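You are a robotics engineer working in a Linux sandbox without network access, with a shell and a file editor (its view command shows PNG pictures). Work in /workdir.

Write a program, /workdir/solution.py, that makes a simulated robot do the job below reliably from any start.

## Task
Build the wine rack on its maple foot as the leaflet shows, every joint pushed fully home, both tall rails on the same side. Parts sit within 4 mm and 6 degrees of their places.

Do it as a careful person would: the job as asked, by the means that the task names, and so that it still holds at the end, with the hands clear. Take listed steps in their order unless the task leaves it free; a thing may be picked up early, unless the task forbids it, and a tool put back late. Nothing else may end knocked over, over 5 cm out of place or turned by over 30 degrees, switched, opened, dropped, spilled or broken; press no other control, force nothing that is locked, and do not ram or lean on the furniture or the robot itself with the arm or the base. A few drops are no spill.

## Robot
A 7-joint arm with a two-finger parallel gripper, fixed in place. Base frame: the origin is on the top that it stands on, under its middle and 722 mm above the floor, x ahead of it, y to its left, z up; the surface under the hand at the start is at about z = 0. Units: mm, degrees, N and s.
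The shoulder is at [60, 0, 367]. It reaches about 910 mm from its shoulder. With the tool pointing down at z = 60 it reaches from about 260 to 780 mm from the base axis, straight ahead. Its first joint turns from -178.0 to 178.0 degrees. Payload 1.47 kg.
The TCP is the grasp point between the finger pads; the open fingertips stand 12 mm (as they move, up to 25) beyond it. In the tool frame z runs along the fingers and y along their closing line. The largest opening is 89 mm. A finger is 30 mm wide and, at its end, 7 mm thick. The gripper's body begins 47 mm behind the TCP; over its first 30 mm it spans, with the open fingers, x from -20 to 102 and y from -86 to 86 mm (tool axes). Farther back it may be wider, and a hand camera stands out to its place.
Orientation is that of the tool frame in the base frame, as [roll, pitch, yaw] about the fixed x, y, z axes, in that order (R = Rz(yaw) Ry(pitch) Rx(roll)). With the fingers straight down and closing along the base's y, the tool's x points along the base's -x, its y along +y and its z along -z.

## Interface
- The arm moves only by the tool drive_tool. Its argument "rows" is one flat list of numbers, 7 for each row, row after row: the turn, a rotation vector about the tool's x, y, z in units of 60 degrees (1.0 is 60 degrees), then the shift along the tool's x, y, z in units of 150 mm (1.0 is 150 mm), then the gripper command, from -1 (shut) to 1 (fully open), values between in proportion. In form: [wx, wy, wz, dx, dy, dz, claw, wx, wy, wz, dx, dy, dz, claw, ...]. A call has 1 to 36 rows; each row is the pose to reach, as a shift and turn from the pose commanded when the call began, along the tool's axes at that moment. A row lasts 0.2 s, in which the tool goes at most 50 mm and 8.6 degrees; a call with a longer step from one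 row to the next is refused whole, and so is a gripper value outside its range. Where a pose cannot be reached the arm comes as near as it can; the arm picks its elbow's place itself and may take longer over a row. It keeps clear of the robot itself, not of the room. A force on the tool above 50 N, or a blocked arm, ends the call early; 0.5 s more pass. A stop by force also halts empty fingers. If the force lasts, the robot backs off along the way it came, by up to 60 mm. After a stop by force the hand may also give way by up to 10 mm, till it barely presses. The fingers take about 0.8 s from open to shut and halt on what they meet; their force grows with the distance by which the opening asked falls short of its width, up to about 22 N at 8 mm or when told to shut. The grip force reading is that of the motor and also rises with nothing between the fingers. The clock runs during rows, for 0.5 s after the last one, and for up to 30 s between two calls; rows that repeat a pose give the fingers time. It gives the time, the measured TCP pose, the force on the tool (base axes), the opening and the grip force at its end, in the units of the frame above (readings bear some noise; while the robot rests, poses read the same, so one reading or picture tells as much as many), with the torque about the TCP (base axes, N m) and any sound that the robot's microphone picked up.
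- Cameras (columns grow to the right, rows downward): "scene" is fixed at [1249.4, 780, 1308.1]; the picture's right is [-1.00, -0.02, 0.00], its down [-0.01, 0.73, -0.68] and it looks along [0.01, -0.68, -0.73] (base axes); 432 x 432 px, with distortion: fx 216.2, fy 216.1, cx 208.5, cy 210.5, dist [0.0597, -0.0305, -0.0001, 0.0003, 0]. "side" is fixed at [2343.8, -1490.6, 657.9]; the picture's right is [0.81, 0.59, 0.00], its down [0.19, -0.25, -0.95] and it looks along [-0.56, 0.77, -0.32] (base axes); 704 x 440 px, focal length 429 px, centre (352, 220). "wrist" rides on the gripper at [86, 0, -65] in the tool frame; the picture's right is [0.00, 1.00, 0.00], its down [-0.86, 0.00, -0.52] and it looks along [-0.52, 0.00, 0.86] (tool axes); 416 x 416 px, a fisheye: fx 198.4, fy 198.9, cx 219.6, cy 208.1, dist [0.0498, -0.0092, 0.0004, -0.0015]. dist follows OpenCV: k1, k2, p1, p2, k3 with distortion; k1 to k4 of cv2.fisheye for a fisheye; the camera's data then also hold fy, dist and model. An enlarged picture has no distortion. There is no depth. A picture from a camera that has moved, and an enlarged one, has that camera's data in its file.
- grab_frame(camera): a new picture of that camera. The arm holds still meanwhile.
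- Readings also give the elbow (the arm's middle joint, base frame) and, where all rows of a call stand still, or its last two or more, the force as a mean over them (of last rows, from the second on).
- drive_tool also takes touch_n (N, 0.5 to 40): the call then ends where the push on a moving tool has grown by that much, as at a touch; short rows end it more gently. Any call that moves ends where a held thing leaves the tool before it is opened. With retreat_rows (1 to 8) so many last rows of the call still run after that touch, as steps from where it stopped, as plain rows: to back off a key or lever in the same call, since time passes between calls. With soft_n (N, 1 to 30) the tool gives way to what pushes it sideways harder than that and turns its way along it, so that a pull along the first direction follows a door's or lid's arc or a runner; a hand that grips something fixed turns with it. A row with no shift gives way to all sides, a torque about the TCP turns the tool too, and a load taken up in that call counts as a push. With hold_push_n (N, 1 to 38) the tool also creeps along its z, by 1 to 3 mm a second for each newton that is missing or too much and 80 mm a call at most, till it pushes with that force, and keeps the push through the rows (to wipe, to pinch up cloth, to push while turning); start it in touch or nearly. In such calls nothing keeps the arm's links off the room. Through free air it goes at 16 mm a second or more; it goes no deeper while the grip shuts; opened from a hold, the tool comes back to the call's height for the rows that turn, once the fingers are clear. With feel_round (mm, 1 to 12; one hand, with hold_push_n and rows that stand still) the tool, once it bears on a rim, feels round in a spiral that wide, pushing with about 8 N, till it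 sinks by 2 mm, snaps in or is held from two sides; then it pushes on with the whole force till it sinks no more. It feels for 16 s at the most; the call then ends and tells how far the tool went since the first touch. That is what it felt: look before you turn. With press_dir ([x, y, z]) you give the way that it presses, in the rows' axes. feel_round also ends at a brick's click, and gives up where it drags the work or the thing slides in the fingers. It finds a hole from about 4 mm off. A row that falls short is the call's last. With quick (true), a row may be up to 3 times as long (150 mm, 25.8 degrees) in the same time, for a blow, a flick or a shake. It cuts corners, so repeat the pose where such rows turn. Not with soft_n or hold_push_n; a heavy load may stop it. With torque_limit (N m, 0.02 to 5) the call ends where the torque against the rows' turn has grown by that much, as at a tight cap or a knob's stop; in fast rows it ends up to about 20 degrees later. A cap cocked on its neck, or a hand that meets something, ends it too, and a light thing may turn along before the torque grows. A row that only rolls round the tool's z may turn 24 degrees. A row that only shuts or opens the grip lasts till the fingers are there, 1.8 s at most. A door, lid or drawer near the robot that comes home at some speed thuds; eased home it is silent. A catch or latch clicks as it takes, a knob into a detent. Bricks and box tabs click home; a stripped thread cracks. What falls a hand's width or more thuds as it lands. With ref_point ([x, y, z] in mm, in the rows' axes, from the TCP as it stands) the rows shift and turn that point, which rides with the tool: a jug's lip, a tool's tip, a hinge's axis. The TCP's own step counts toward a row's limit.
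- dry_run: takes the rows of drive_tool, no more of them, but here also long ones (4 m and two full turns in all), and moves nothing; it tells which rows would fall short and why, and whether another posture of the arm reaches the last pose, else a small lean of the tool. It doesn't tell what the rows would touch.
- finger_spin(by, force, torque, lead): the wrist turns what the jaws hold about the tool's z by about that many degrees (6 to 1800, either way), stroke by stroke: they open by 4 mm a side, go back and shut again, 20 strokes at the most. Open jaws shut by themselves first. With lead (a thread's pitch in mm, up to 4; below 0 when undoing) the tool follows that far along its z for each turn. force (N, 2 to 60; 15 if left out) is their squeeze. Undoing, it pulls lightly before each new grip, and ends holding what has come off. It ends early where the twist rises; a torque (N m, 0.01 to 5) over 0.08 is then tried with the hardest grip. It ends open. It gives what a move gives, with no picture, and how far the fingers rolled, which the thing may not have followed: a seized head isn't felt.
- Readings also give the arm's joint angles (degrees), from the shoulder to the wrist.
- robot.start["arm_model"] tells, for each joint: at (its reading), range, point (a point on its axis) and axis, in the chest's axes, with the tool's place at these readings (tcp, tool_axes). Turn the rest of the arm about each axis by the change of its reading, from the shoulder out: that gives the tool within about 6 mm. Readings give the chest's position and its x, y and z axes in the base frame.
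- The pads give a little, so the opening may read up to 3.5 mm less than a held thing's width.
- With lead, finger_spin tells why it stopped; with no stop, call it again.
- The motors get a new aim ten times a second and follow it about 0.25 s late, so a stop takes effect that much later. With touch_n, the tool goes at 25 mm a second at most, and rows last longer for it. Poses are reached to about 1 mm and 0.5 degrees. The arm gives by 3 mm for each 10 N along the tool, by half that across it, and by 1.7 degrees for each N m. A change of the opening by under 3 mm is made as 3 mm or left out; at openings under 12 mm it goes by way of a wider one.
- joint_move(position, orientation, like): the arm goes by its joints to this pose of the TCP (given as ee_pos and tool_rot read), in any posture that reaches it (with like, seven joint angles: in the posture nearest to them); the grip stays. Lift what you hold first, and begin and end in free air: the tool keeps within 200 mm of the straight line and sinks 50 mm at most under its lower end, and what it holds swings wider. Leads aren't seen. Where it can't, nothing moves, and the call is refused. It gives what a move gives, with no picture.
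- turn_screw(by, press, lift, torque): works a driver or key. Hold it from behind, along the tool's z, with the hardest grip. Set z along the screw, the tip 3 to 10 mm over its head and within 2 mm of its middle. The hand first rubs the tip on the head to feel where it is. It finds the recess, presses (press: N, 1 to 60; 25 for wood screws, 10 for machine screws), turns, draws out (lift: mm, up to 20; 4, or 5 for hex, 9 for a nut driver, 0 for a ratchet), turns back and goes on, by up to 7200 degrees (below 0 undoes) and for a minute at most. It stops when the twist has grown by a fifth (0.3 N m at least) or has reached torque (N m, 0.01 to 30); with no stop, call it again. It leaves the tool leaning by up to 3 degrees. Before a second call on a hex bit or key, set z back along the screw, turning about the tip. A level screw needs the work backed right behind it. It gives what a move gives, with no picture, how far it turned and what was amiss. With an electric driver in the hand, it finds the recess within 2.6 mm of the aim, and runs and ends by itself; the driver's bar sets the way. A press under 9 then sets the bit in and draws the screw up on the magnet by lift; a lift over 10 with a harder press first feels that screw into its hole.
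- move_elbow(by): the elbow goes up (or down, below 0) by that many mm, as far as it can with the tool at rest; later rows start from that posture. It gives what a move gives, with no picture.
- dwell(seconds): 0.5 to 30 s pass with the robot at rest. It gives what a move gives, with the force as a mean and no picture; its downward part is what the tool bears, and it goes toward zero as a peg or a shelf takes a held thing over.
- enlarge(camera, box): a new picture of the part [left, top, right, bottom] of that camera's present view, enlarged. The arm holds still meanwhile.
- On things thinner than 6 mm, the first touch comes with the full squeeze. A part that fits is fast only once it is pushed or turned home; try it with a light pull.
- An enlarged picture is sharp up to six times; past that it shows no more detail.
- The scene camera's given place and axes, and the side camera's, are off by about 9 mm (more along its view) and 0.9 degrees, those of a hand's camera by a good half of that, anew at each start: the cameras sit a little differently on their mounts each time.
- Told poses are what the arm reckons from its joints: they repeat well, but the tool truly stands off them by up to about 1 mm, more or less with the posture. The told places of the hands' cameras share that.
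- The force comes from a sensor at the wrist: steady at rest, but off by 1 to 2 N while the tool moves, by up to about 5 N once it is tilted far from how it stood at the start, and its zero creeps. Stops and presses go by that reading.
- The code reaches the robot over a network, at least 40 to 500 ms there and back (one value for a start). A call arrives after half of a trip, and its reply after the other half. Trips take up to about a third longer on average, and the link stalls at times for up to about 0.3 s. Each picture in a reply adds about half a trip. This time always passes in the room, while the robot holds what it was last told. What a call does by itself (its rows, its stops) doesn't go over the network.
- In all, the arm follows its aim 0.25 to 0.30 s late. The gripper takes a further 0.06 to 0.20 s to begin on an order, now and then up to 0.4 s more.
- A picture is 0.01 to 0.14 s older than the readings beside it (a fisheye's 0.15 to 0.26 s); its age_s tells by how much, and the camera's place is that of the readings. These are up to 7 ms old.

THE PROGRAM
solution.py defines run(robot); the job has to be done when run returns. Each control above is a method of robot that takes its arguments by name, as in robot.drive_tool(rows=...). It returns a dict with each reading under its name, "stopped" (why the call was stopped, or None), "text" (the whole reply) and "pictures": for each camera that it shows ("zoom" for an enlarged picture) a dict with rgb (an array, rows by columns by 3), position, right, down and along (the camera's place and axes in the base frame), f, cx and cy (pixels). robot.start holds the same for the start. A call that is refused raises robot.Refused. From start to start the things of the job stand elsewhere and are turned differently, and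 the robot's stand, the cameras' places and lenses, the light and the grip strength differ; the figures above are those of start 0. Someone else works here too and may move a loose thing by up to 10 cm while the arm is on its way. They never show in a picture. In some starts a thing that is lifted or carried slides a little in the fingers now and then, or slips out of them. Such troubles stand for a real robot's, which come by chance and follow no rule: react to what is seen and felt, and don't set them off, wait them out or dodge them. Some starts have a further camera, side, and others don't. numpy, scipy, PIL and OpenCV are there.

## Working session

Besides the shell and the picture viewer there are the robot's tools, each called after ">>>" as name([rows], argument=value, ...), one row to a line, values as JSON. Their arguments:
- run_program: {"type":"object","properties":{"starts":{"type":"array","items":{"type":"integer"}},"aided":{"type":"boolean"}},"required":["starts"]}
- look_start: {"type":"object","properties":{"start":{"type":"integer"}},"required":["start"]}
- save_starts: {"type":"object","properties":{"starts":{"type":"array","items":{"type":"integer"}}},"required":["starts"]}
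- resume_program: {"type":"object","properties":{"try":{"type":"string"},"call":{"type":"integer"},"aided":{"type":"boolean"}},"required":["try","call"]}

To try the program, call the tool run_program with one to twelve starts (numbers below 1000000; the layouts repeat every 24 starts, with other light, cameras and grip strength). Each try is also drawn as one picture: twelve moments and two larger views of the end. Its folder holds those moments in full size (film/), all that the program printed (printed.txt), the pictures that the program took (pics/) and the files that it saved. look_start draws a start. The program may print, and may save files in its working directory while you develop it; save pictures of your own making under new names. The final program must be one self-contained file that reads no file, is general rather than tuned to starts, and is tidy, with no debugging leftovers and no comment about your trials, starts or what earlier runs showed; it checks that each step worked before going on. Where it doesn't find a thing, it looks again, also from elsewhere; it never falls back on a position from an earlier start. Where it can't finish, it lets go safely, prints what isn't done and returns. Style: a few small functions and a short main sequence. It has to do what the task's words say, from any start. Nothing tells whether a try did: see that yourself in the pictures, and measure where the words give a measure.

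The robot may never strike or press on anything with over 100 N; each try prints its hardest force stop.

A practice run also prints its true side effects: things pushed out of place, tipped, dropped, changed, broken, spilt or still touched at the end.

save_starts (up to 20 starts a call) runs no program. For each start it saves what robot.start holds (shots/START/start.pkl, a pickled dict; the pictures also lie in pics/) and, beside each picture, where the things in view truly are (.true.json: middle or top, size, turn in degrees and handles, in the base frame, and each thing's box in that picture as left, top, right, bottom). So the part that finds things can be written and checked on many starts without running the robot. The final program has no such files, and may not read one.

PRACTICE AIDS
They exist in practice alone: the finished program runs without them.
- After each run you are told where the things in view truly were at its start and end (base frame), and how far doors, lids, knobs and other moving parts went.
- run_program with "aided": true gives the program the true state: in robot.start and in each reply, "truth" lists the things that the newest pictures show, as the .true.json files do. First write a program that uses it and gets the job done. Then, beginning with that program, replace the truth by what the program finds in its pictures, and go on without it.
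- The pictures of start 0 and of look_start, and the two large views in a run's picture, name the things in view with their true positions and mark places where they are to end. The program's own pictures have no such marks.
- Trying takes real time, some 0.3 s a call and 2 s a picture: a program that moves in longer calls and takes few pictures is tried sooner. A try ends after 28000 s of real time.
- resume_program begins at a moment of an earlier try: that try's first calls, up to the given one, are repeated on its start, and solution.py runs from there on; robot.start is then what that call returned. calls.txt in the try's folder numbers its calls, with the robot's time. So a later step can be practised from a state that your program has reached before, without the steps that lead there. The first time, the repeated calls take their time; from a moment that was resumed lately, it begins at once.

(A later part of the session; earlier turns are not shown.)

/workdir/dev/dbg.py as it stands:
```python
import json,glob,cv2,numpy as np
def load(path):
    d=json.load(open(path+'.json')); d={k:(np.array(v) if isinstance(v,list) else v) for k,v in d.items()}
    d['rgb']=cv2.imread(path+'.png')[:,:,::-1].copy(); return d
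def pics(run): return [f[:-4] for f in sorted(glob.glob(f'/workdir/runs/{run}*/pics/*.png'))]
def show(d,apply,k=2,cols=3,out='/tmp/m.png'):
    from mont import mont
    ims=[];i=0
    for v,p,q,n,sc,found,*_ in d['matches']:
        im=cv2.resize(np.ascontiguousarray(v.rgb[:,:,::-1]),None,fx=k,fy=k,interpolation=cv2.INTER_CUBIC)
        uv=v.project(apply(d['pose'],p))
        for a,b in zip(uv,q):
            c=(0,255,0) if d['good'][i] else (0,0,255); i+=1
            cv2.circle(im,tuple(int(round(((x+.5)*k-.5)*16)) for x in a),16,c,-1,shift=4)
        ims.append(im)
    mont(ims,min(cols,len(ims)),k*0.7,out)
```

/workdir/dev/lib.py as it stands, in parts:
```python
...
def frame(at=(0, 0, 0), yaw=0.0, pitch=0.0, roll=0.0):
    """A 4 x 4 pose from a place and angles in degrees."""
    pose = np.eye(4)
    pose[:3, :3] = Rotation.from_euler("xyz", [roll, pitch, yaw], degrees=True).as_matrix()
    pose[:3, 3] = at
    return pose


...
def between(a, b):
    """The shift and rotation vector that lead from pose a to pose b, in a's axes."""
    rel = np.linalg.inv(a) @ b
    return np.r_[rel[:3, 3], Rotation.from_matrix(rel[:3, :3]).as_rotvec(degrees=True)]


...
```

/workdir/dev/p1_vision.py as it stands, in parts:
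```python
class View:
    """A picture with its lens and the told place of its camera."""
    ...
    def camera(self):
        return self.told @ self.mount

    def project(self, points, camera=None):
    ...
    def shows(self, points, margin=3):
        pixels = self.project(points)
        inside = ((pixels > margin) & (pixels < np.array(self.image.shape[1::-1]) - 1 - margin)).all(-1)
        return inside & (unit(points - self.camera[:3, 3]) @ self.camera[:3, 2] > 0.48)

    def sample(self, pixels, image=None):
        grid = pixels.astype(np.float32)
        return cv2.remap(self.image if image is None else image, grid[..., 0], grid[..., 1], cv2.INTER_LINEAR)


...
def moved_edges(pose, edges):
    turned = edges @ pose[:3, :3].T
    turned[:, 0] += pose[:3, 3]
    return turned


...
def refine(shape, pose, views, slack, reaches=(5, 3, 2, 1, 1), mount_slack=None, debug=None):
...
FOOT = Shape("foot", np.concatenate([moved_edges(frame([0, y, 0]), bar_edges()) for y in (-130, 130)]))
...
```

View /tmp/m.png

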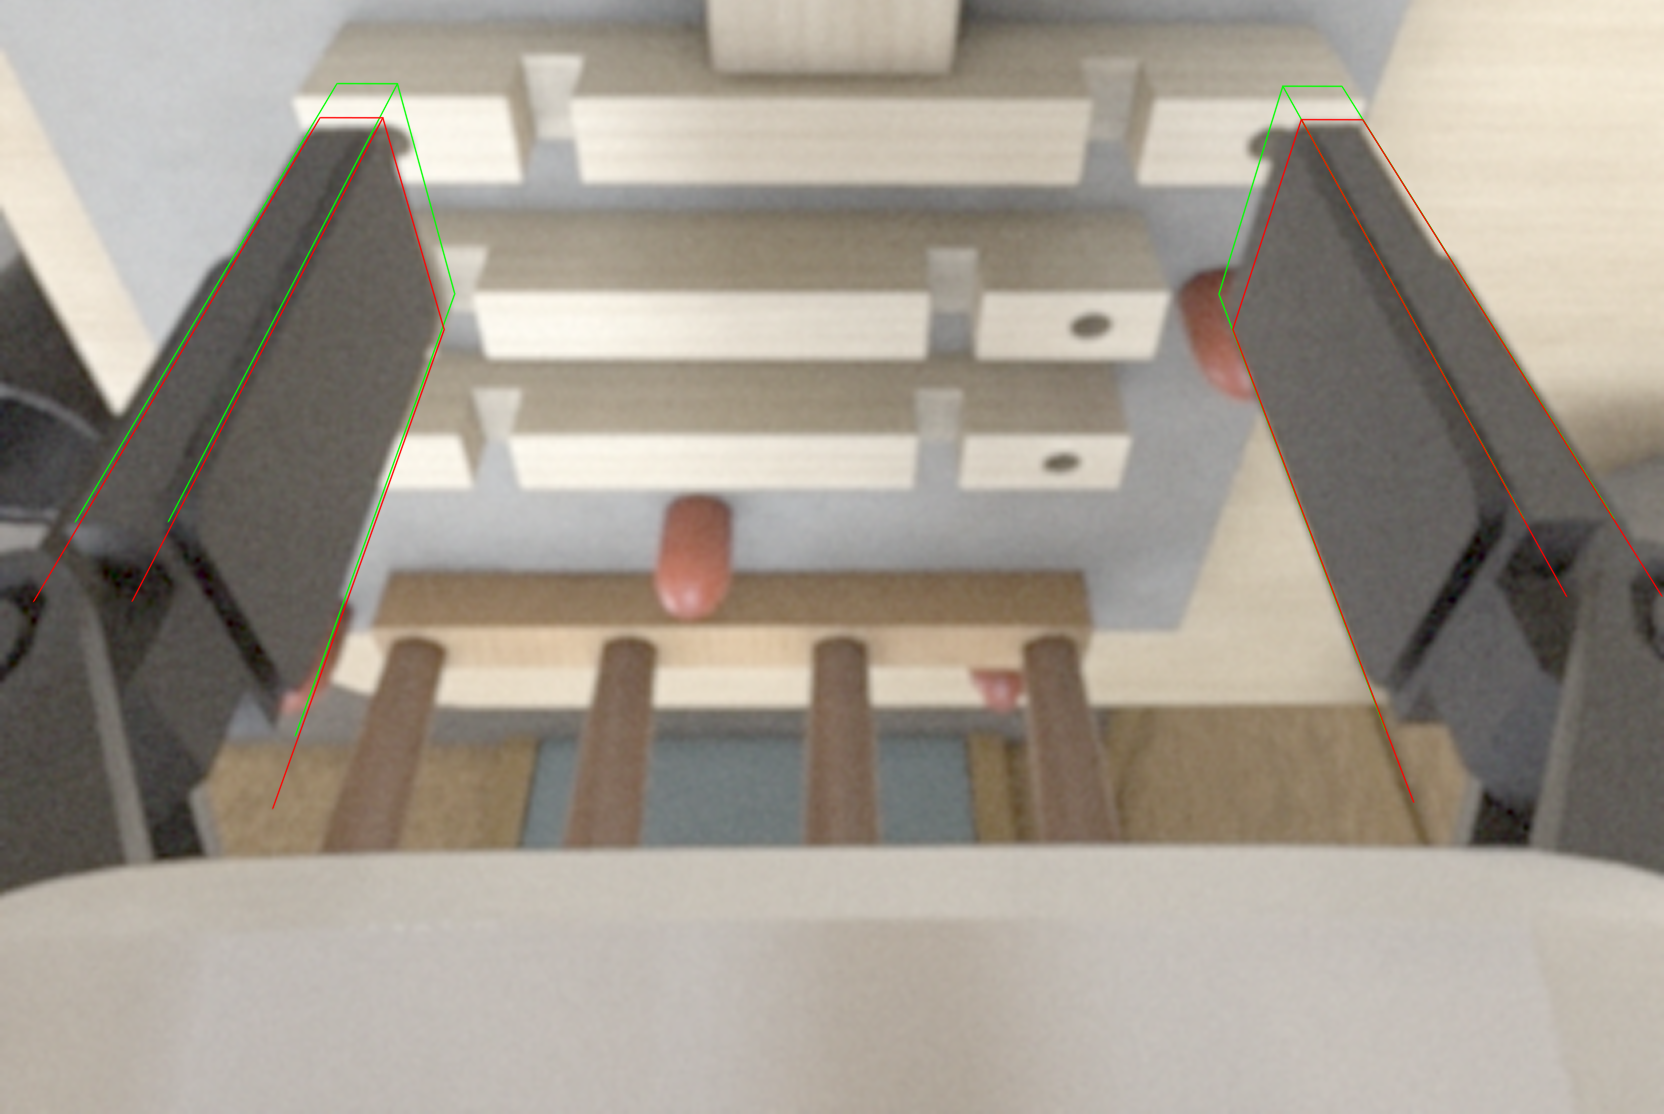

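```bash
cd /workdir/dev; cat > p2_detect.py <<'E'
def ground_grid(centre, half, height, cell):
    steps = np.arange(-half, half + 1, cell)
    x, y = np.meshgrid(centre[0] + steps, centre[1] + steps)
    return np.dstack([x, y, np.full_like(x, height)])


def edge_field(view, grid):
    """The directions of the edges in a view, laid onto a level grid, as doubled angles."""
    image = cv2.GaussianBlur(view.sample(view.project(grid)), (0, 0), 0.6)
    gx, gy = (cv2.Sobel(image, cv2.CV_32F, k, 1 - k) / 8 for k in (1, 0))
    xx, yy, xy = (gx * gx).sum(2), (gy * gy).sum(2), (gx * gy).sum(2)
    field = np.dstack([xx - yy, 2 * xy]) / (xx + yy + 0.6 * (image.mean(2) + 20))[..., None]
    return cv2.GaussianBlur(field * view.shows(grid)[..., None], (0, 0), 0.7).astype(np.float32)


def top_candidates(shape, views, centre, half, base, yaws, count, cell=2.5):
    """Poses on a level base at which the shape's top edges fit the views best."""
    top = shape.edges[:, 0, 2].max()
    edges = shape.edges[shape.edges[:, 0, 2] > top - 0.2]
    pad = int(np.linalg.norm(edges[:, 0, :2], axis=1).max() / cell) + 2
    grid = ground_grid(centre, half + pad * cell, base + top, cell)
    field = sum(edge_field(view, grid) for view in views) / len(views)
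    scores = []
    for yaw in yaws:
        turned = moved_edges(frame(yaw=yaw), edges)
        cells = np.round(turned[:, 0, :2] / cell).astype(int) + pad
        angle = 2 * np.arctan2(turned[:, 1, 1], turned[:, 1, 0])
        stencil = np.zeros((2 * pad + 1, 2 * pad + 1, 2), np.float32)
        np.add.at(stencil, (cells[:, 1], cells[:, 0]), -np.c_[np.cos(angle), np.sin(angle)] / len(edges))
        scores.append(cv2.matchTemplate(field, stencil, cv2.TM_CCORR))
    score, turn, found = np.max(scores, 0), np.argmax(scores, 0), []
    for _ in range(count):
        row, column = np.unravel_index(score.argmax(), score.shape)
        found.append((frame([*grid[row + pad, column + pad, :2], base], yaws[turn[row, column]]), float(score[row, column])))
        cv2.circle(score, (int(column), int(row)), 3, -1, -1)
    return found
E
cat p0_motion.py p1_vision.py p2_detect.py > lib.py
cat >> dbg.py <<'E'
def truth(s):
    seen={}
    for f in glob.glob(f'/workdir/shots/{s%24}/pics/*.true.json'):
        for t in json.load(open(f))['things']: seen[(t['name'],tuple(t['centre']))]=t
    return list(seen.values())
def board(s):
    T=truth(s); posts=[t for t in T if 'post' in t['name']]; yaw=posts[0]['yaw']; a=np.radians(yaw-90)
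    R=np.array([[np.cos(a),-np.sin(a)],[np.sin(a),np.cos(a)]])
    return np.mean([t['centre'][:2] for t in posts],0)-R@np.array([0,368]),yaw-90,R
E
cat > t4.py <<'E'
from lib import *
from dbg import *
import time
np.set_printoptions(precision=2,suppress=True,linewidth=150)
for s in range(24):
    v=View(load(f'../shots/{s}/pics/000_wrist'))
    o,yaw,R=board(s); T=frame([*(o+R@[-30,0]),12],yaw)
    t=time.time()
    c=top_candidates(FOOT,[v],v.camera[:2,3]+[150,0],450,12,np.arange(0,180,2),3,3.0)
    out=[]
    for p,sc in c:
        q,su=refine(FOOT,p,[v],[5,5,3,.3,.3,2])
        e=between(T,q); out.append('%5.0f %5.0f %4.0f sc %.2f su %.2f |'%(e[0],e[1],(e[5]+90)%180-90,sc,su))
    print(s,*out,'%.1f'%(time.time()-t))
E
python3 t4.py
```

```text
0    -1    -6   -0 sc 0.67 su 1.00 |    -2  -267   -1 sc 0.44 su 0.70 |     5   255   -0 sc 0.39 su 0.67 | 1.3
1     3    -1   -1 sc 0.70 su 0.96 |   -10    -1   -1 sc 0.38 su 0.68 |    16    -2   -1 sc 0.37 su 0.69 | 1.1
2     2    -1   -0 sc 0.66 su 1.00 |   -11    -1   -0 sc 0.40 su 0.73 |    31    59   -1 sc 0.38 su 0.45 | 1.1
3     2     3    0 sc 0.62 su 0.99 |   -11     3    0 sc 0.40 su 0.77 |    15     4    0 sc 0.37 su 0.69 | 1.2
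4     8   268   -0 sc 0.37 su 0.73 |    38   381   -0 sc 0.36 su 0.51 |    37    65   -0 sc 0.35 su 0.68 | 1.2
5    -2     1   -0 sc 0.55 su 0.99 |    -4  -263   -1 sc 0.37 su 0.75 |    27   321   -0 sc 0.36 su 0.63 | 1.0
6     3    -5    0 sc 0.55 su 0.73 |    31   315    0 sc 0.41 su 0.48 |    31   372    0 sc 0.35 su 0.50 | 1.1
7    -0    -1    0 sc 0.51 su 0.91 |    27   376    1 sc 0.41 su 0.61 |    28   320    0 sc 0.36 su 0.58 | 1.0
8    -1    -6   -0 sc 0.51 su 0.84 |    -3  -266   -0 sc 0.38 su 0.61 |    -7    -6    2 sc 0.32 su 0.72 | 1.1
9     2   -17    0 sc 0.38 su 0.80 |    -0  -268   -0 sc 0.35 su 0.55 |   -10    -8   -0 sc 0.33 su 0.70 | 1.2
10    -0    -3   -0 sc 0.42 su 1.00 |    30   114   -0 sc 0.37 su 0.59 |    32   374   -0 sc 0.37 su 0.67 | 1.2
11    27   331    0 sc 0.37 su 0.63 |    -2    11    0 sc 0.36 su 0.74 |    29   383    0 sc 0.31 su 0.62 | 1.0
12     5     0    0 sc 0.67 su 1.00 |    -9     0    0 sc 0.40 su 0.74 |    10     1   -2 sc 0.40 su 0.56 | 1.2
13     6    -1   -0 sc 0.42 su 0.93 |     7   257   -1 sc 0.39 su 0.59 |    37   375   -0 sc 0.37 su 0.49 | 1.2
14     5    -1   -0 sc 0.57 su 0.99 |    -9     3   -0 sc 0.37 su 0.56 |     3  -260   -0 sc 0.37 su 0.69 | 1.7
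15    -9     5   -1 sc 0.45 su 0.83 |    -5   265   -1 sc 0.36 su 0.76 |    25    68   -0 sc 0.33 su 0.55 | 1.4
16    -0    -1   -0 sc 0.48 su 0.74 |    -4  -261   -0 sc 0.38 su 0.62 |   -10    -4    2 sc 0.30 su 0.60 | 1.4
17    -2    -6   -1 sc 0.66 su 0.93 |    -5  -266   -1 sc 0.42 su 0.60 |    -7    -7   -2 sc 0.39 su 0.79 | 1.3
18    19   377   -0 sc 0.39 su 0.53 |    18   318    0 sc 0.38 su 0.58 |    19   117   -0 sc 0.36 su 0.67 | 1.3
19    -8    -3   -0 sc 0.53 su 0.98 |    24   318   -0 sc 0.44 su 0.63 |    22    57   -0 sc 0.38 su 0.60 | 1.3
20    -7    -4    0 sc 0.60 su 0.96 |    23    57    0 sc 0.40 su 0.57 |   101   178   10 sc 0.39 su 0.61 | 1.5
21     1     5   -0 sc 0.61 su 0.99 |    31    63   -0 sc 0.40 su 0.55 |    31   120   -0 sc 0.38 su 0.49 | 1.5
22   -10    -4    0 sc 0.48 su 0.68 |   -10  -264    0 sc 0.34 su 0.43 |   -14    -3    2 sc 0.29 su 0.66 | 1.4
23     2     1   -0 sc 0.50 su 0.98 |    34   322   -0 sc 0.43 su 0.59 |    32   117   -0 sc 0.35 su 0.46 | 1.3
```

```bash
cd /workdir; ls; ls dev runs; cat dev/p0_motion.py
```

```text
dev
pics
runs
shots
solution.py
start0
dev:
base.py
cam.py
dbg.py
lib.py
mont.py
mount2.npy
p0_motion.py
p1_vision.py
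p2_detect.py
t1.py
t2.py
t3.py
t4.py
t_ik.py

runs:
002_start1
004_start0
005_start0
006_start0
007_start0
008_start2
009_start2
010_start2
011_start2
012_start2
import cv2
import numpy as np
from scipy.optimize import least_squares
from scipy.spatial.transform import Rotation

X, Y, Z = np.eye(3)


def frame(at=(0, 0, 0), yaw=0.0, pitch=0.0, roll=0.0):
    """A 4 x 4 pose from a place and angles in degrees."""
    pose = np.eye(4)
    pose[:3, :3] = Rotation.from_euler("xyz", [roll, pitch, yaw], degrees=True).as_matrix()
    pose[:3, 3] = at
    return pose


def nudge(step):
    """A pose from a shift (mm) and a rotation vector (degrees)."""
    pose = np.eye(4)
    pose[:3, :3] = cv2.Rodrigues(np.radians(np.asarray(step[3:], float)))[0]
    pose[:3, 3] = step[:3]
    return pose


def between(a, b):
    """The shift and rotation vector that lead from pose a to pose b, in a's axes."""
    rel = np.linalg.inv(a) @ b
    return np.r_[rel[:3, 3], Rotation.from_matrix(rel[:3, :3]).as_rotvec(degrees=True)]


def apply(pose, points):
    return np.asarray(points, float) @ pose[:3, :3].T + pose[:3, 3]


def unit(v):
    v = np.asarray(v, float)
    return v / np.maximum(np.linalg.norm(v, axis=-1, keepdims=True), 1e-9)


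def heading(v):
    return np.degrees(np.arctan2(v[1], v[0]))


def wrap(angle):
    return (angle + 180) % 360 - 180


def raised(pose, by):
    return frame([0, 0, by]) @ pose


def downward(at, yaw, pitch=0.0, roll=0.0):
    """A tool pose with the camera's side towards yaw; pitch swings the fingers to that side."""
    return frame(at, yaw, roll=180) @ frame(pitch=pitch) @ frame(roll=roll)


class Arm:
    def __init__(self, start):
        model = start["arm_model"]
        chest = np.eye(4)
        chest[:3, :3], chest[:3, 3] = np.transpose(start["chest axes"]), start["chest position"]
        self.zero = np.array(model["at"])
        self.limits = np.array(model["range"]).T
        self.points = apply(chest, model["point"])
        self.axes = np.array(model["axis"]) @ chest[:3, :3].T
        self.tool = np.eye(4)
        self.tool[:3, :3], self.tool[:3, 3] = np.transpose(model["tool_axes"]), model["tcp"]
        self.tool = chest @ self.tool
        self.shoulder = self.points[1]

    def forward(self, joints):
        pose, places = np.eye(4), []
        for point, axis, angle in zip(self.points, self.axes, joints - self.zero):
            places.append(apply(pose, point))
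            link = nudge(np.r_[0, 0, 0, axis * angle])
            link[:3, 3] = point - link[:3, :3] @ point
            pose = pose @ link
        return pose @ self.tool, places[3], places[4]

    def posture(self, pose, lean=30):
        def misfit(joints):
            tool, elbow, wrist = self.forward(joints)
            left = unit(np.cross(Z, wrist - self.shoulder))
            up = np.cross(unit(wrist - self.shoulder), left)
            swivel = heading([(elbow - self.shoulder) @ up, (elbow - self.shoulder) @ left])
            return np.r_[tool[:3, 3] - pose[:3, 3], 200 * (tool - pose)[:3, :3].ravel(), 0.05 * (swivel - lean)]
        bearing = heading(pose[:3, 3] - 200 * pose[:3, 2] - self.shoulder)
        twist = np.clip(wrap(bearing - heading(pose[:3, 1]) - 90), -160, 160)
        seed = np.array([bearing + 45, 35, -50, 100, 25, 65, twist])
        fit = least_squares(misfit, seed, bounds=(self.limits[0] + 5, self.limits[1] - 5), xtol=1e-4, max_nfev=40)
        return fit.x if np.abs(fit.fun[:-1]).max() < 0.5 else None


class Hand:
    def __init__(self, robot):
        self.robot, self.state, self.claw = robot, robot.start, 1.0
        self.arm = Arm(robot.start)

    @property
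    def pose(self):
        roll, pitch, yaw = self.state["tool_rot"]
        return frame(self.state["ee_pos"], yaw, pitch, roll)

    def drive(self, steps, **options):
        rows = [v for s in steps for v in (*np.divide(s[3:], 60), *np.divide(s[:3], 150), self.claw)]
        self.state = self.robot.drive_tool(rows=[float(v) for v in rows], **options)
        return self.state["stopped"]

    def move(self, goal, pace=40.0, rest=1, **options):
        step = between(self.pose, goal)
        count = int(np.ceil(max(np.linalg.norm(step[:3]) / pace, np.linalg.norm(step[3:]) / 7, 1)))
        return self.drive([step * min(i / count, 1) for i in range(1, count + rest + 1)], **options)

    def swing(self, goal):
        joints = self.arm.posture(goal)
        angles = Rotation.from_matrix(goal[:3, :3]).as_euler("xyz", degrees=True)
        self.state = self.robot.joint_move(position=goal[:3, 3].tolist(), orientation=angles.tolist(), like=joints.tolist())
        return joints
```

```bash
cd /workdir; cat dev/p1_vision.py dev/p2_detect.py; cat dev/dbg.py dev/cam.py dev/mont.py; cat solution.py | tail -50
```

```text
class View:
    """A picture with its lens and the told place of its camera."""

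    def __init__(self, picture):
        self.rgb = picture["rgb"]
        self.image = cv2.GaussianBlur(picture["rgb"].astype(np.float32), (0, 0), 0.7)
        self.told = np.eye(4)
        axes = np.transpose([picture["right"], picture["down"], picture["along"]])
        self.told[:3, :3], self.told[:3, 3] = Rotation.from_matrix(axes).as_matrix(), picture["position"]
        self.focal = np.array([picture["f"], picture.get("fy", picture["f"])])
        self.centre = np.array([picture["cx"], picture["cy"]])
        self.fisheye = picture["dist"] if picture.get("model") == "fisheye" else None
        self.mount = np.eye(4)

    @property
    def camera(self):
        return self.told @ self.mount

    def project(self, points, camera=None):
        camera = self.camera if camera is None else camera
        local = (points - camera[:3, 3]) @ camera[:3, :3]
        if self.fisheye is None:
            scale = 1 / np.maximum(local[..., 2], 1e-3)
        else:
            radius = np.maximum(np.hypot(local[..., 0], local[..., 1]), 1e-6)
            angle = np.minimum(np.arctan2(radius, local[..., 2]), 1.6)
            scale = angle * np.polyval([*self.fisheye[::-1], 1], angle ** 2) / radius
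        return local[..., :2] * scale[..., None] * self.focal + self.centre

    def shows(self, points, margin=3):
        pixels = self.project(points)
        inside = ((pixels > margin) & (pixels < np.array(self.image.shape[1::-1]) - 1 - margin)).all(-1)
        return inside & (unit(points - self.camera[:3, 3]) @ self.camera[:3, 2] > 0.48)

    def sample(self, pixels, image=None):
        grid = pixels.astype(np.float32)
        return cv2.remap(self.image if image is None else image, grid[..., 0], grid[..., 1], cv2.INTER_LINEAR)


def spaced(a, b, gap=3.0):
    count = max(1, round(np.linalg.norm(b - a) / gap))
    return a + np.outer((np.arange(count) + 0.5) / count, b - a)


def edge_rows(points, tangent, face, other):
    return np.stack(np.broadcast_arrays(points, tangent, face, other), 1)


def slab_edges(profile, thickness):
    corners = np.array([[x, 0, z] for x, z in profile], float)
    runs = unit(np.diff(corners, axis=0))
    faces, half, rows = np.cross(runs, Y), Y * thickness / 2, []
    for i, (run, face) in enumerate(zip(runs, faces)):
        rows += [edge_rows(spaced(corners[i], corners[i + 1]) + s * half, run, face, s * Y) for s in (-1, 1)]
        if i and faces[i - 1] @ face < 0.85:
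            rows.append(edge_rows(spaced(corners[i] - 0.8 * half, corners[i] + 0.8 * half, 1.5), Y, faces[i - 1], face))
    return np.concatenate(rows)


def rim_edges(centre, radius, face, wall):
    angles = np.radians(np.arange(0, 360, 15))
    out = np.c_[np.cos(angles), np.sin(angles), 0 * angles]
    return edge_rows(centre + radius * out, np.cross(Z, out), face, out * wall[0] + Z * wall[1])


def moved_edges(pose, edges):
    turned = edges @ pose[:3, :3].T
    turned[:, 0] += pose[:3, 3]
    return turned


def lathe_bands(profile):
    corners = np.array(profile, float)
    rows = [np.c_[(p := spaced(a, b, 1.5)), np.tile(unit(b - a)[::-1] * [1, -1], (len(p), 1))]
            for a, b in zip(corners, corners[1:])]
    return np.concatenate(rows)


class Shape:
    def __init__(self, name, edges, bands=None):
        self.name, self.edges, self.bands = name, edges, bands

    def outline(self, eye):
        """Points and tangents of the edges and contours seen from eye, in the part's frame."""
        sight = unit(eye - self.edges[:, 0])
        facing = np.einsum("nij,nj->ni", self.edges[:, 2:], sight)
        seen = (facing.max(1) > 0.12) & ((facing.min(1) > 0.1) | (facing.min(1) < 0.02))
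        points, tangents = self.edges[seen, 0], self.edges[seen, 1]
        if self.bands is None:
            return points, tangents
        r, z, out, up = self.bands.T
        cosine = (r - up * (eye[2] - z) / np.maximum(out, 1e-3)) / max(np.hypot(*eye[:2]), 1e-3)
        keep = np.abs(cosine) < 0.98
        for side in (-1, 1):
            angle = np.arctan2(eye[1], eye[0]) + side * np.arccos(cosine[keep])
            radial = np.c_[np.cos(angle), np.sin(angle), 0 * angle]
            contour = radial * r[keep, None] + np.outer(z[keep], Z)
            normal = radial * out[keep, None] + np.outer(up[keep], Z)
            points = np.r_[points, contour]
            tangents = np.r_[tangents, unit(np.cross(normal, eye - contour))]
        return points, tangents


def match_edges(view, points, tangents, reach):
    """For each model point the nearest strong edge across it: pixel, normal, pixels per mm, found."""
    pixels = view.project(points)
    along = unit(view.project(points + 0.1 * tangents) - pixels)
    normal = along[:, ::-1] * [1, -1]
    across = unit(np.cross(tangents, points - view.camera[:3, 3]))
    scale = np.linalg.norm(view.project(points + across) - pixels, axis=1)
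    window = np.maximum(reach * scale, 2.0)[:, None]
    offsets = np.arange(-np.ceil(window.max()) - 2, np.ceil(window.max()) + 2.1, 0.5)
    line = pixels[:, None] + offsets[:, None] * normal[:, None]
    colours = sum(view.sample(line + k * along[:, None]) for k in (-2, -1, 0, 1, 2)) / 5
    slope = np.linalg.norm(colours[:, 4:] - colours[:, :-4], axis=2) / 2
    slope /= np.sqrt((colours[:, 2:-2].mean(2) + 20) / 120)
    offsets = offsets[2:-2]
    peak = (slope[:, 1:-1] >= slope[:, :-2]) & (slope[:, 1:-1] > slope[:, 2:])
    nearness = np.clip(1 - 0.7 * (offsets[1:-1] / window) ** 2, 0, 1) * (np.abs(offsets[1:-1]) <= window)
    merit = peak * np.sqrt(slope[:, 1:-1]) * nearness
    rows, best = np.arange(len(points)), merit.argmax(1) + 1
    left, top, right = (slope[rows, best + k] for k in (-1, 0, 1))
    offset = offsets[best] + 0.25 * (left - right) / np.minimum(left - 2 * top + right, -1e-6)
    found = (merit.max(1) > 0) & (top > 2.5)
    return pixels + np.where(found, offset, 0)[:, None] * normal, normal, scale, found


def refine(shape, pose, views, slack, reaches=(5, 3, 2, 1, 1), mount_slack=None, debug=None):
    prior = np.r_[slack, np.zeros(6) if mount_slack is None else mount_slack].astype(float)
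    free, step, mount = np.flatnonzero(prior), np.zeros(12), views[0].mount
    for reach in reaches:
        now, matches = pose @ nudge(step[:6]), []
        for view in views:
            view.mount = mount @ nudge(step[6:])
            points, tangents = shape.outline(apply(np.linalg.inv(now), view.camera[:3, 3]))
            seen = view.shows(apply(now, points))
            if seen.sum() > 3:
                matches.append((view, points[seen], *match_edges(view, apply(now, points[seen]), tangents[seen] @ now[:3, :3].T, reach)))
        if not matches:
            return pose, 0.0
        scale, found = (np.concatenate([m[k] for m in matches]) for k in (4, 5))

        def misses(s):
            part, lens = pose @ nudge(s[:6]), mount @ nudge(s[6:])
            return np.concatenate([((v.project(apply(part, p), v.told @ lens) - q) * n).sum(1) for v, p, q, n, *_ in matches]) / scale
        spread = np.maximum(0.3 * reach, 0.6 / scale)
        miss = misses(step)
        slopes = np.transpose([(misses(step + 0.01 * np.eye(12)[k]) - miss) / 0.01 for k in free])
        for _ in range(4):
            weight = found / (1 + (miss / spread) ** 2) ** 2 / spread ** 2 / 4
            change = np.linalg.solve(slopes.T * weight @ slopes + np.diag(prior[free] ** -2),
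                                     -slopes.T @ (weight * miss) - step[free] * prior[free] ** -2)
            step[free] += change
            miss = miss + slopes @ change
    for view in views:
        view.mount = mount @ nudge(step[6:])
    good = found & (np.abs(miss) < np.maximum(0.6, 1.2 / scale))
    if debug is not None:
        debug.update(matches=matches, miss=miss, good=good, pose=pose @ nudge(step[:6]))
    return pose @ nudge(step[:6]), float(good.mean())


def scoop(centre, half, depth, top):
    radius = (half ** 2 + depth ** 2) / (2 * depth)
    angles = np.linspace(-1, 1, 13) * np.arcsin(min(half / radius, 1))
    return [(centre + radius * np.sin(a), top - depth + radius * (1 - np.cos(a))) for a in angles]


def rail_edges(height, half, depth):
    top = [p for centre in (-84, 0, 84) for p in scoop(centre, half, depth, height)]
    return slab_edges([(-153, 3), (-153, height - 8), (-145, height), *top, (145, height), (153, height - 8), (153, 3)], 12)


def bar_edges():
    spans = ((-110, -66.5), (-53.5, 53.5), (66.5, 110))
    tops = np.concatenate([slab_edges([(a, 25.9), (a, 26), (b, 26), (b, 25.9)], 24) for a, b in spans])
    return np.concatenate([tops[tops[:, 0, 2] == 26]] + [rim_edges([x, 0, 26], 5.5, Z, (0, 1)) for x in (-93, 93)])


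RUNNER = Shape("runner", bar_edges())
FOOT = Shape("foot", np.concatenate([moved_edges(frame([0, y, 0]), bar_edges()) for y in (-130, 130)]))
TALL = Shape("tall rail", rail_edges(66, 16, 14))
LOW = Shape("low rail", rail_edges(46, 32, 14))
def ground_grid(centre, half, height, cell):
    steps = np.arange(-half, half + 1, cell)
    x, y = np.meshgrid(centre[0] + steps, centre[1] + steps)
    return np.dstack([x, y, np.full_like(x, height)])


def edge_field(view, grid):
    """The directions of the edges in a view, laid onto a level grid, as doubled angles."""
    image = cv2.GaussianBlur(view.sample(view.project(grid)), (0, 0), 0.6)
    gx, gy = (cv2.Sobel(image, cv2.CV_32F, k, 1 - k) / 8 for k in (1, 0))
    xx, yy, xy = (gx * gx).sum(2), (gy * gy).sum(2), (gx * gy).sum(2)
    field = np.dstack([xx - yy, 2 * xy]) / (xx + yy + 0.6 * (image.mean(2) + 20))[..., None]
    return cv2.GaussianBlur(field * view.shows(grid)[..., None], (0, 0), 0.7).astype(np.float32)


def top_candidates(shape, views, centre, half, base, yaws, count, cell=2.5):
    """Poses on a level base at which the shape's top edges fit the views best."""
    top = shape.edges[:, 0, 2].max()
    edges = shape.edges[shape.edges[:, 0, 2] > top - 0.2]
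    pad = int(np.linalg.norm(edges[:, 0, :2], axis=1).max() / cell) + 2
    grid = ground_grid(centre, half + pad * cell, base + top, cell)
    field = sum(edge_field(view, grid) for view in views) / len(views)
    scores = []
    for yaw in yaws:
        turned = moved_edges(frame(yaw=yaw), edges)
        cells = np.round(turned[:, 0, :2] / cell).astype(int) + pad
        angle = 2 * np.arctan2(turned[:, 1, 1], turned[:, 1, 0])
        stencil = np.zeros((2 * pad + 1, 2 * pad + 1, 2), np.float32)
        np.add.at(stencil, (cells[:, 1], cells[:, 0]), -np.c_[np.cos(angle), np.sin(angle)] / len(edges))
        scores.append(cv2.matchTemplate(field, stencil, cv2.TM_CCORR))
    score, turn, found = np.max(scores, 0), np.argmax(scores, 0), []
    for _ in range(count):
        row, column = np.unravel_index(score.argmax(), score.shape)
        found.append((frame([*grid[row + pad, column + pad, :2], base], yaws[turn[row, column]]), float(score[row, column])))
        cv2.circle(score, (int(column), int(row)), 3, -1, -1)
    return found
import json,glob,cv2,numpy as np
def load(path):
    d=json.load(open(path+'.json')); d={k:(np.array(v) if isinstance(v,list) else v) for k,v in d.items()}
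    d['rgb']=cv2.imread(path+'.png')[:,:,::-1].copy(); return d
def pics(run): return [f[:-4] for f in sorted(glob.glob(f'/workdir/runs/{run}*/pics/*.png'))]
def show(d,apply,k=2,cols=3,out='/tmp/m.png'):
    from mont import mont
    ims=[];i=0
    for v,p,q,n,sc,found,*_ in d['matches']:
        im=cv2.resize(np.ascontiguousarray(v.rgb[:,:,::-1]),None,fx=k,fy=k,interpolation=cv2.INTER_CUBIC)
        uv=v.project(apply(d['pose'],p))
        for a,b in zip(uv,q):
            c=(0,255,0) if d['good'][i] else (0,0,255); i+=1
            cv2.circle(im,tuple(int(round(((x+.5)*k-.5)*16)) for x in a),16,c,-1,shift=4)
        ims.append(im)
    mont(ims,min(cols,len(ims)),k*0.7,out)
def truth(s):
    seen={}
    for f in glob.glob(f'/workdir/shots/{s%24}/pics/*.true.json'):
        for t in json.load(open(f))['things']: seen[(t['name'],tuple(t['centre']))]=t
    return list(seen.values())
def board(s):
    T=truth(s); posts=[t for t in T if 'post' in t['name']]; yaw=posts[0]['yaw']; a=np.radians(yaw-90)
    R=np.array([[np.cos(a),-np.sin(a)],[np.sin(a),np.cos(a)]])
    return np.mean([t['centre'][:2] for t in posts],0)-R@np.array([0,368]),yaw-90,R
import numpy as np, cv2, json, pickle
def load(path):
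    d=json.load(open(path+'.json')); d={k:(np.array(v) if isinstance(v,list) else v) for k,v in d.items()}
    d['rgb']=cv2.imread(path+'.png')[:,:,::-1].copy(); return d
def axes(p): return np.array([p['right'],p['down'],p['along']],float)
def rays(p,uv):
    uv=np.array(uv,float).reshape(-1,1,2)
    K=np.array([[p['f'],0,p['cx']],[0,p.get('fy',p['f']),p['cy']],[0,0,1]])
    if p.get('model')=='fisheye': n=cv2.fisheye.undistortPoints(uv,K,np.array(p['dist']))
    elif 'dist' in p: n=cv2.undistortPoints(uv,K,np.array(p['dist']))
    else: n=(uv-[p['cx'],p['cy']])/p['f']
    n=np.c_[n.reshape(-1,2),np.ones(len(uv))]@axes(p)
    return n/np.linalg.norm(n,axis=1,keepdims=True)
def project(p,P):
    P=np.asarray(P,float); c=(P-p['position'])@axes(p).T
    if p.get('model')=='fisheye':
        r=np.hypot(c[...,0],c[...,1]); t=np.arctan2(r,c[...,2]); k=p['dist']; t2=t*t
        s=t*(1+t2*(k[0]+t2*(k[1]+t2*(k[2]+t2*k[3]))))/np.maximum(r,1e-9)
        x,y=c[...,0]*s,c[...,1]*s
    else:
        x,y=c[...,0]/c[...,2],c[...,1]/c[...,2]
        if 'dist' in p:
            k=p['dist']; r2=x*x+y*y; s=1+k[0]*r2+k[1]*r2**2+k[4]*r2**3
            x,y=x*s+2*k[2]*x*y+k[3]*(r2+2*x*x), y*s+k[2]*(r2+2*y*y)+2*k[3]*x*y
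    return np.stack([p['f']*x+p['cx'],p.get('fy',p['f'])*y+p['cy']],-1)
def tri(obs):
    A=np.zeros((3,3));b=np.zeros(3)
    for p,uv in obs:
        d=rays(p,uv)[0]; M=np.eye(3)-np.outer(d,d); A+=M; b+=M@p['position']
    return np.linalg.solve(A,b)
def rect(p,o,u,v,ur,vr,res=0.1,grid=10):
    us=np.arange(ur[0],ur[1],res); vs=np.arange(vr[1],vr[0],-res)
    U,V=np.meshgrid(us,vs); P=np.array(o,float)+U[...,None]*np.array(u,float)+V[...,None]*np.array(v,float)
    uv=project(p,P).astype(np.float32)
    im=cv2.remap(p['rgb'],uv[...,0],uv[...,1],cv2.INTER_CUBIC)[:,:,::-1].copy()
    if grid:
        for x in np.arange(np.ceil(ur[0]/grid)*grid,ur[1],grid):
            c=int(round((x-ur[0])/res)); im[::4,c]=(0,255,255); cv2.putText(im,'%g'%x,(c+2,12),0,0.4,(0,255,255),1)
        for y in np.arange(np.ceil(vr[0]/grid)*grid+grid*(vr[0]%grid==0),vr[1],grid):
            c=int(round((vr[1]-y)/res)); im[c,::4]=(0,255,255); cv2.putText(im,'%g'%y,(2,c-2),0,0.4,(0,255,255),1)
    return im
import cv2,glob,numpy as np,sys
def mont(fs,cols=4,scale=1.0,out='/tmp/m.png'):
    ims=[]
    for f in fs:
        im=cv2.imread(f) if isinstance(f,str) else f
        s=416*scale/max(im.shape[:2]); im=cv2.resize(im,None,fx=s,fy=s,interpolation=cv2.INTER_CUBIC)
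        n=int(416*scale); c=np.zeros((n,n,3),np.uint8); c[:im.shape[0],:im.shape[1]]=im[:n,:n]
        if isinstance(f,str): cv2.putText(c,f.split('/')[-1][:-4],(3,14),0,0.5,(0,255,255),1)
        ims.append(c)
    while len(ims)%cols: ims.append(np.zeros_like(ims[0]))
    cv2.imwrite(out,np.vstack([np.hstack(ims[i:i+cols]) for i in range(0,len(ims),cols)]))
if __name__=='__main__':
    fs=[f for f in sorted(glob.glob(sys.argv[1]+'/pics/*.png')) if '/000_' not in f]
    a,b=(int(sys.argv[2]),int(sys.argv[3])) if len(sys.argv)>3 else (0,99)
    print(len(fs)); mont(fs[a:b],int(sys.argv[4]) if len(sys.argv)>4 else 4,float(sys.argv[5]) if len(sys.argv)>5 else 1)
        fit = least_squares(misfit, seed, bounds=(self.limits[0] + 5, self.limits[1] - 5), xtol=1e-4, max_nfev=40)
        return fit.x if np.abs(fit.fun[:-1]).max() < 0.5 else None


class Hand:
    def __init__(self, robot):
        self.robot, self.state, self.claw = robot, robot.start, 1.0
        self.arm = Arm(robot.start)

    @property
    def pose(self):
        roll, pitch, yaw = self.state["tool_rot"]
        return frame(self.state["ee_pos"], yaw, pitch, roll)

    def drive(self, steps, **options):
        rows = [v for s in steps for v in (*np.divide(s[3:], 60), *np.divide(s[:3], 150), self.claw)]
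        self.state = self.robot.drive_tool(rows=[float(v) for v in rows], **options)
        return self.state["stopped"]

    def move(self, goal, pace=40.0, rest=1, **options):
        step = between(self.pose, goal)
        count = int(np.ceil(max(np.linalg.norm(step[:3]) / pace, np.linalg.norm(step[3:]) / 7, 1)))
        return self.drive([step * min(i / count, 1) for i in range(1, count + rest + 1)], **options)

    def swing(self, goal):
        joints = self.arm.posture(goal)
        angles = Rotation.from_matrix(goal[:3, :3]).as_euler("xyz", degrees=True)
        self.state = self.robot.joint_move(position=goal[:3, 3].tolist(), orientation=angles.tolist(), like=joints.tolist())
        return joints
def run(robot):
    h=Hand(robot); np.set_printoptions(precision=2,suppress=True,linewidth=200)
    g=downward([405,-390,120],-90); h.swing(g)
    def say(tag,g):
        s=h.state; print('%-8s'%tag,between(g,h.pose),s['joint angles'])
    V=lambda *a: np.array(list(a)+[0]*(6-len(a)),float)
    say('start',g)
    for i in range(4):
        h.drive([V(0,0,-10)]); say('up',raised(g,10)); h.drive([V(0,0,5),V(0,0,10)]); say('down',g)
    for i in range(3):
        h.drive([V(0,0,-10)]); h.drive([V(0,0,k) for k in range(1,11)]); say('slow',g)
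    for i in range(3):
        h.drive([V(0,0,-10)]); h.drive([V(0,0,10)],touch_n=5); say('touch',g)
    for i in range(3):
        h.drive([V(0,0,-10)]); h.drive([V(0,0,10)],soft_n=5); say('soft',g)
    for i in range(12):
        h.drive([V(0.25,0,0)]); g=g@nudge(V(0.25)); say('x step',g)
    for i in range(10):
        h.drive([V(0,0,0,0,0,0.1)]); g=g@nudge(V(0,0,0,0,0,0.1)); say('yaw step',g)
    for i in range(10):
        h.drive([V(0,0,1)]); g=g@nudge(V(0,0,1)); say('z step',g)
```

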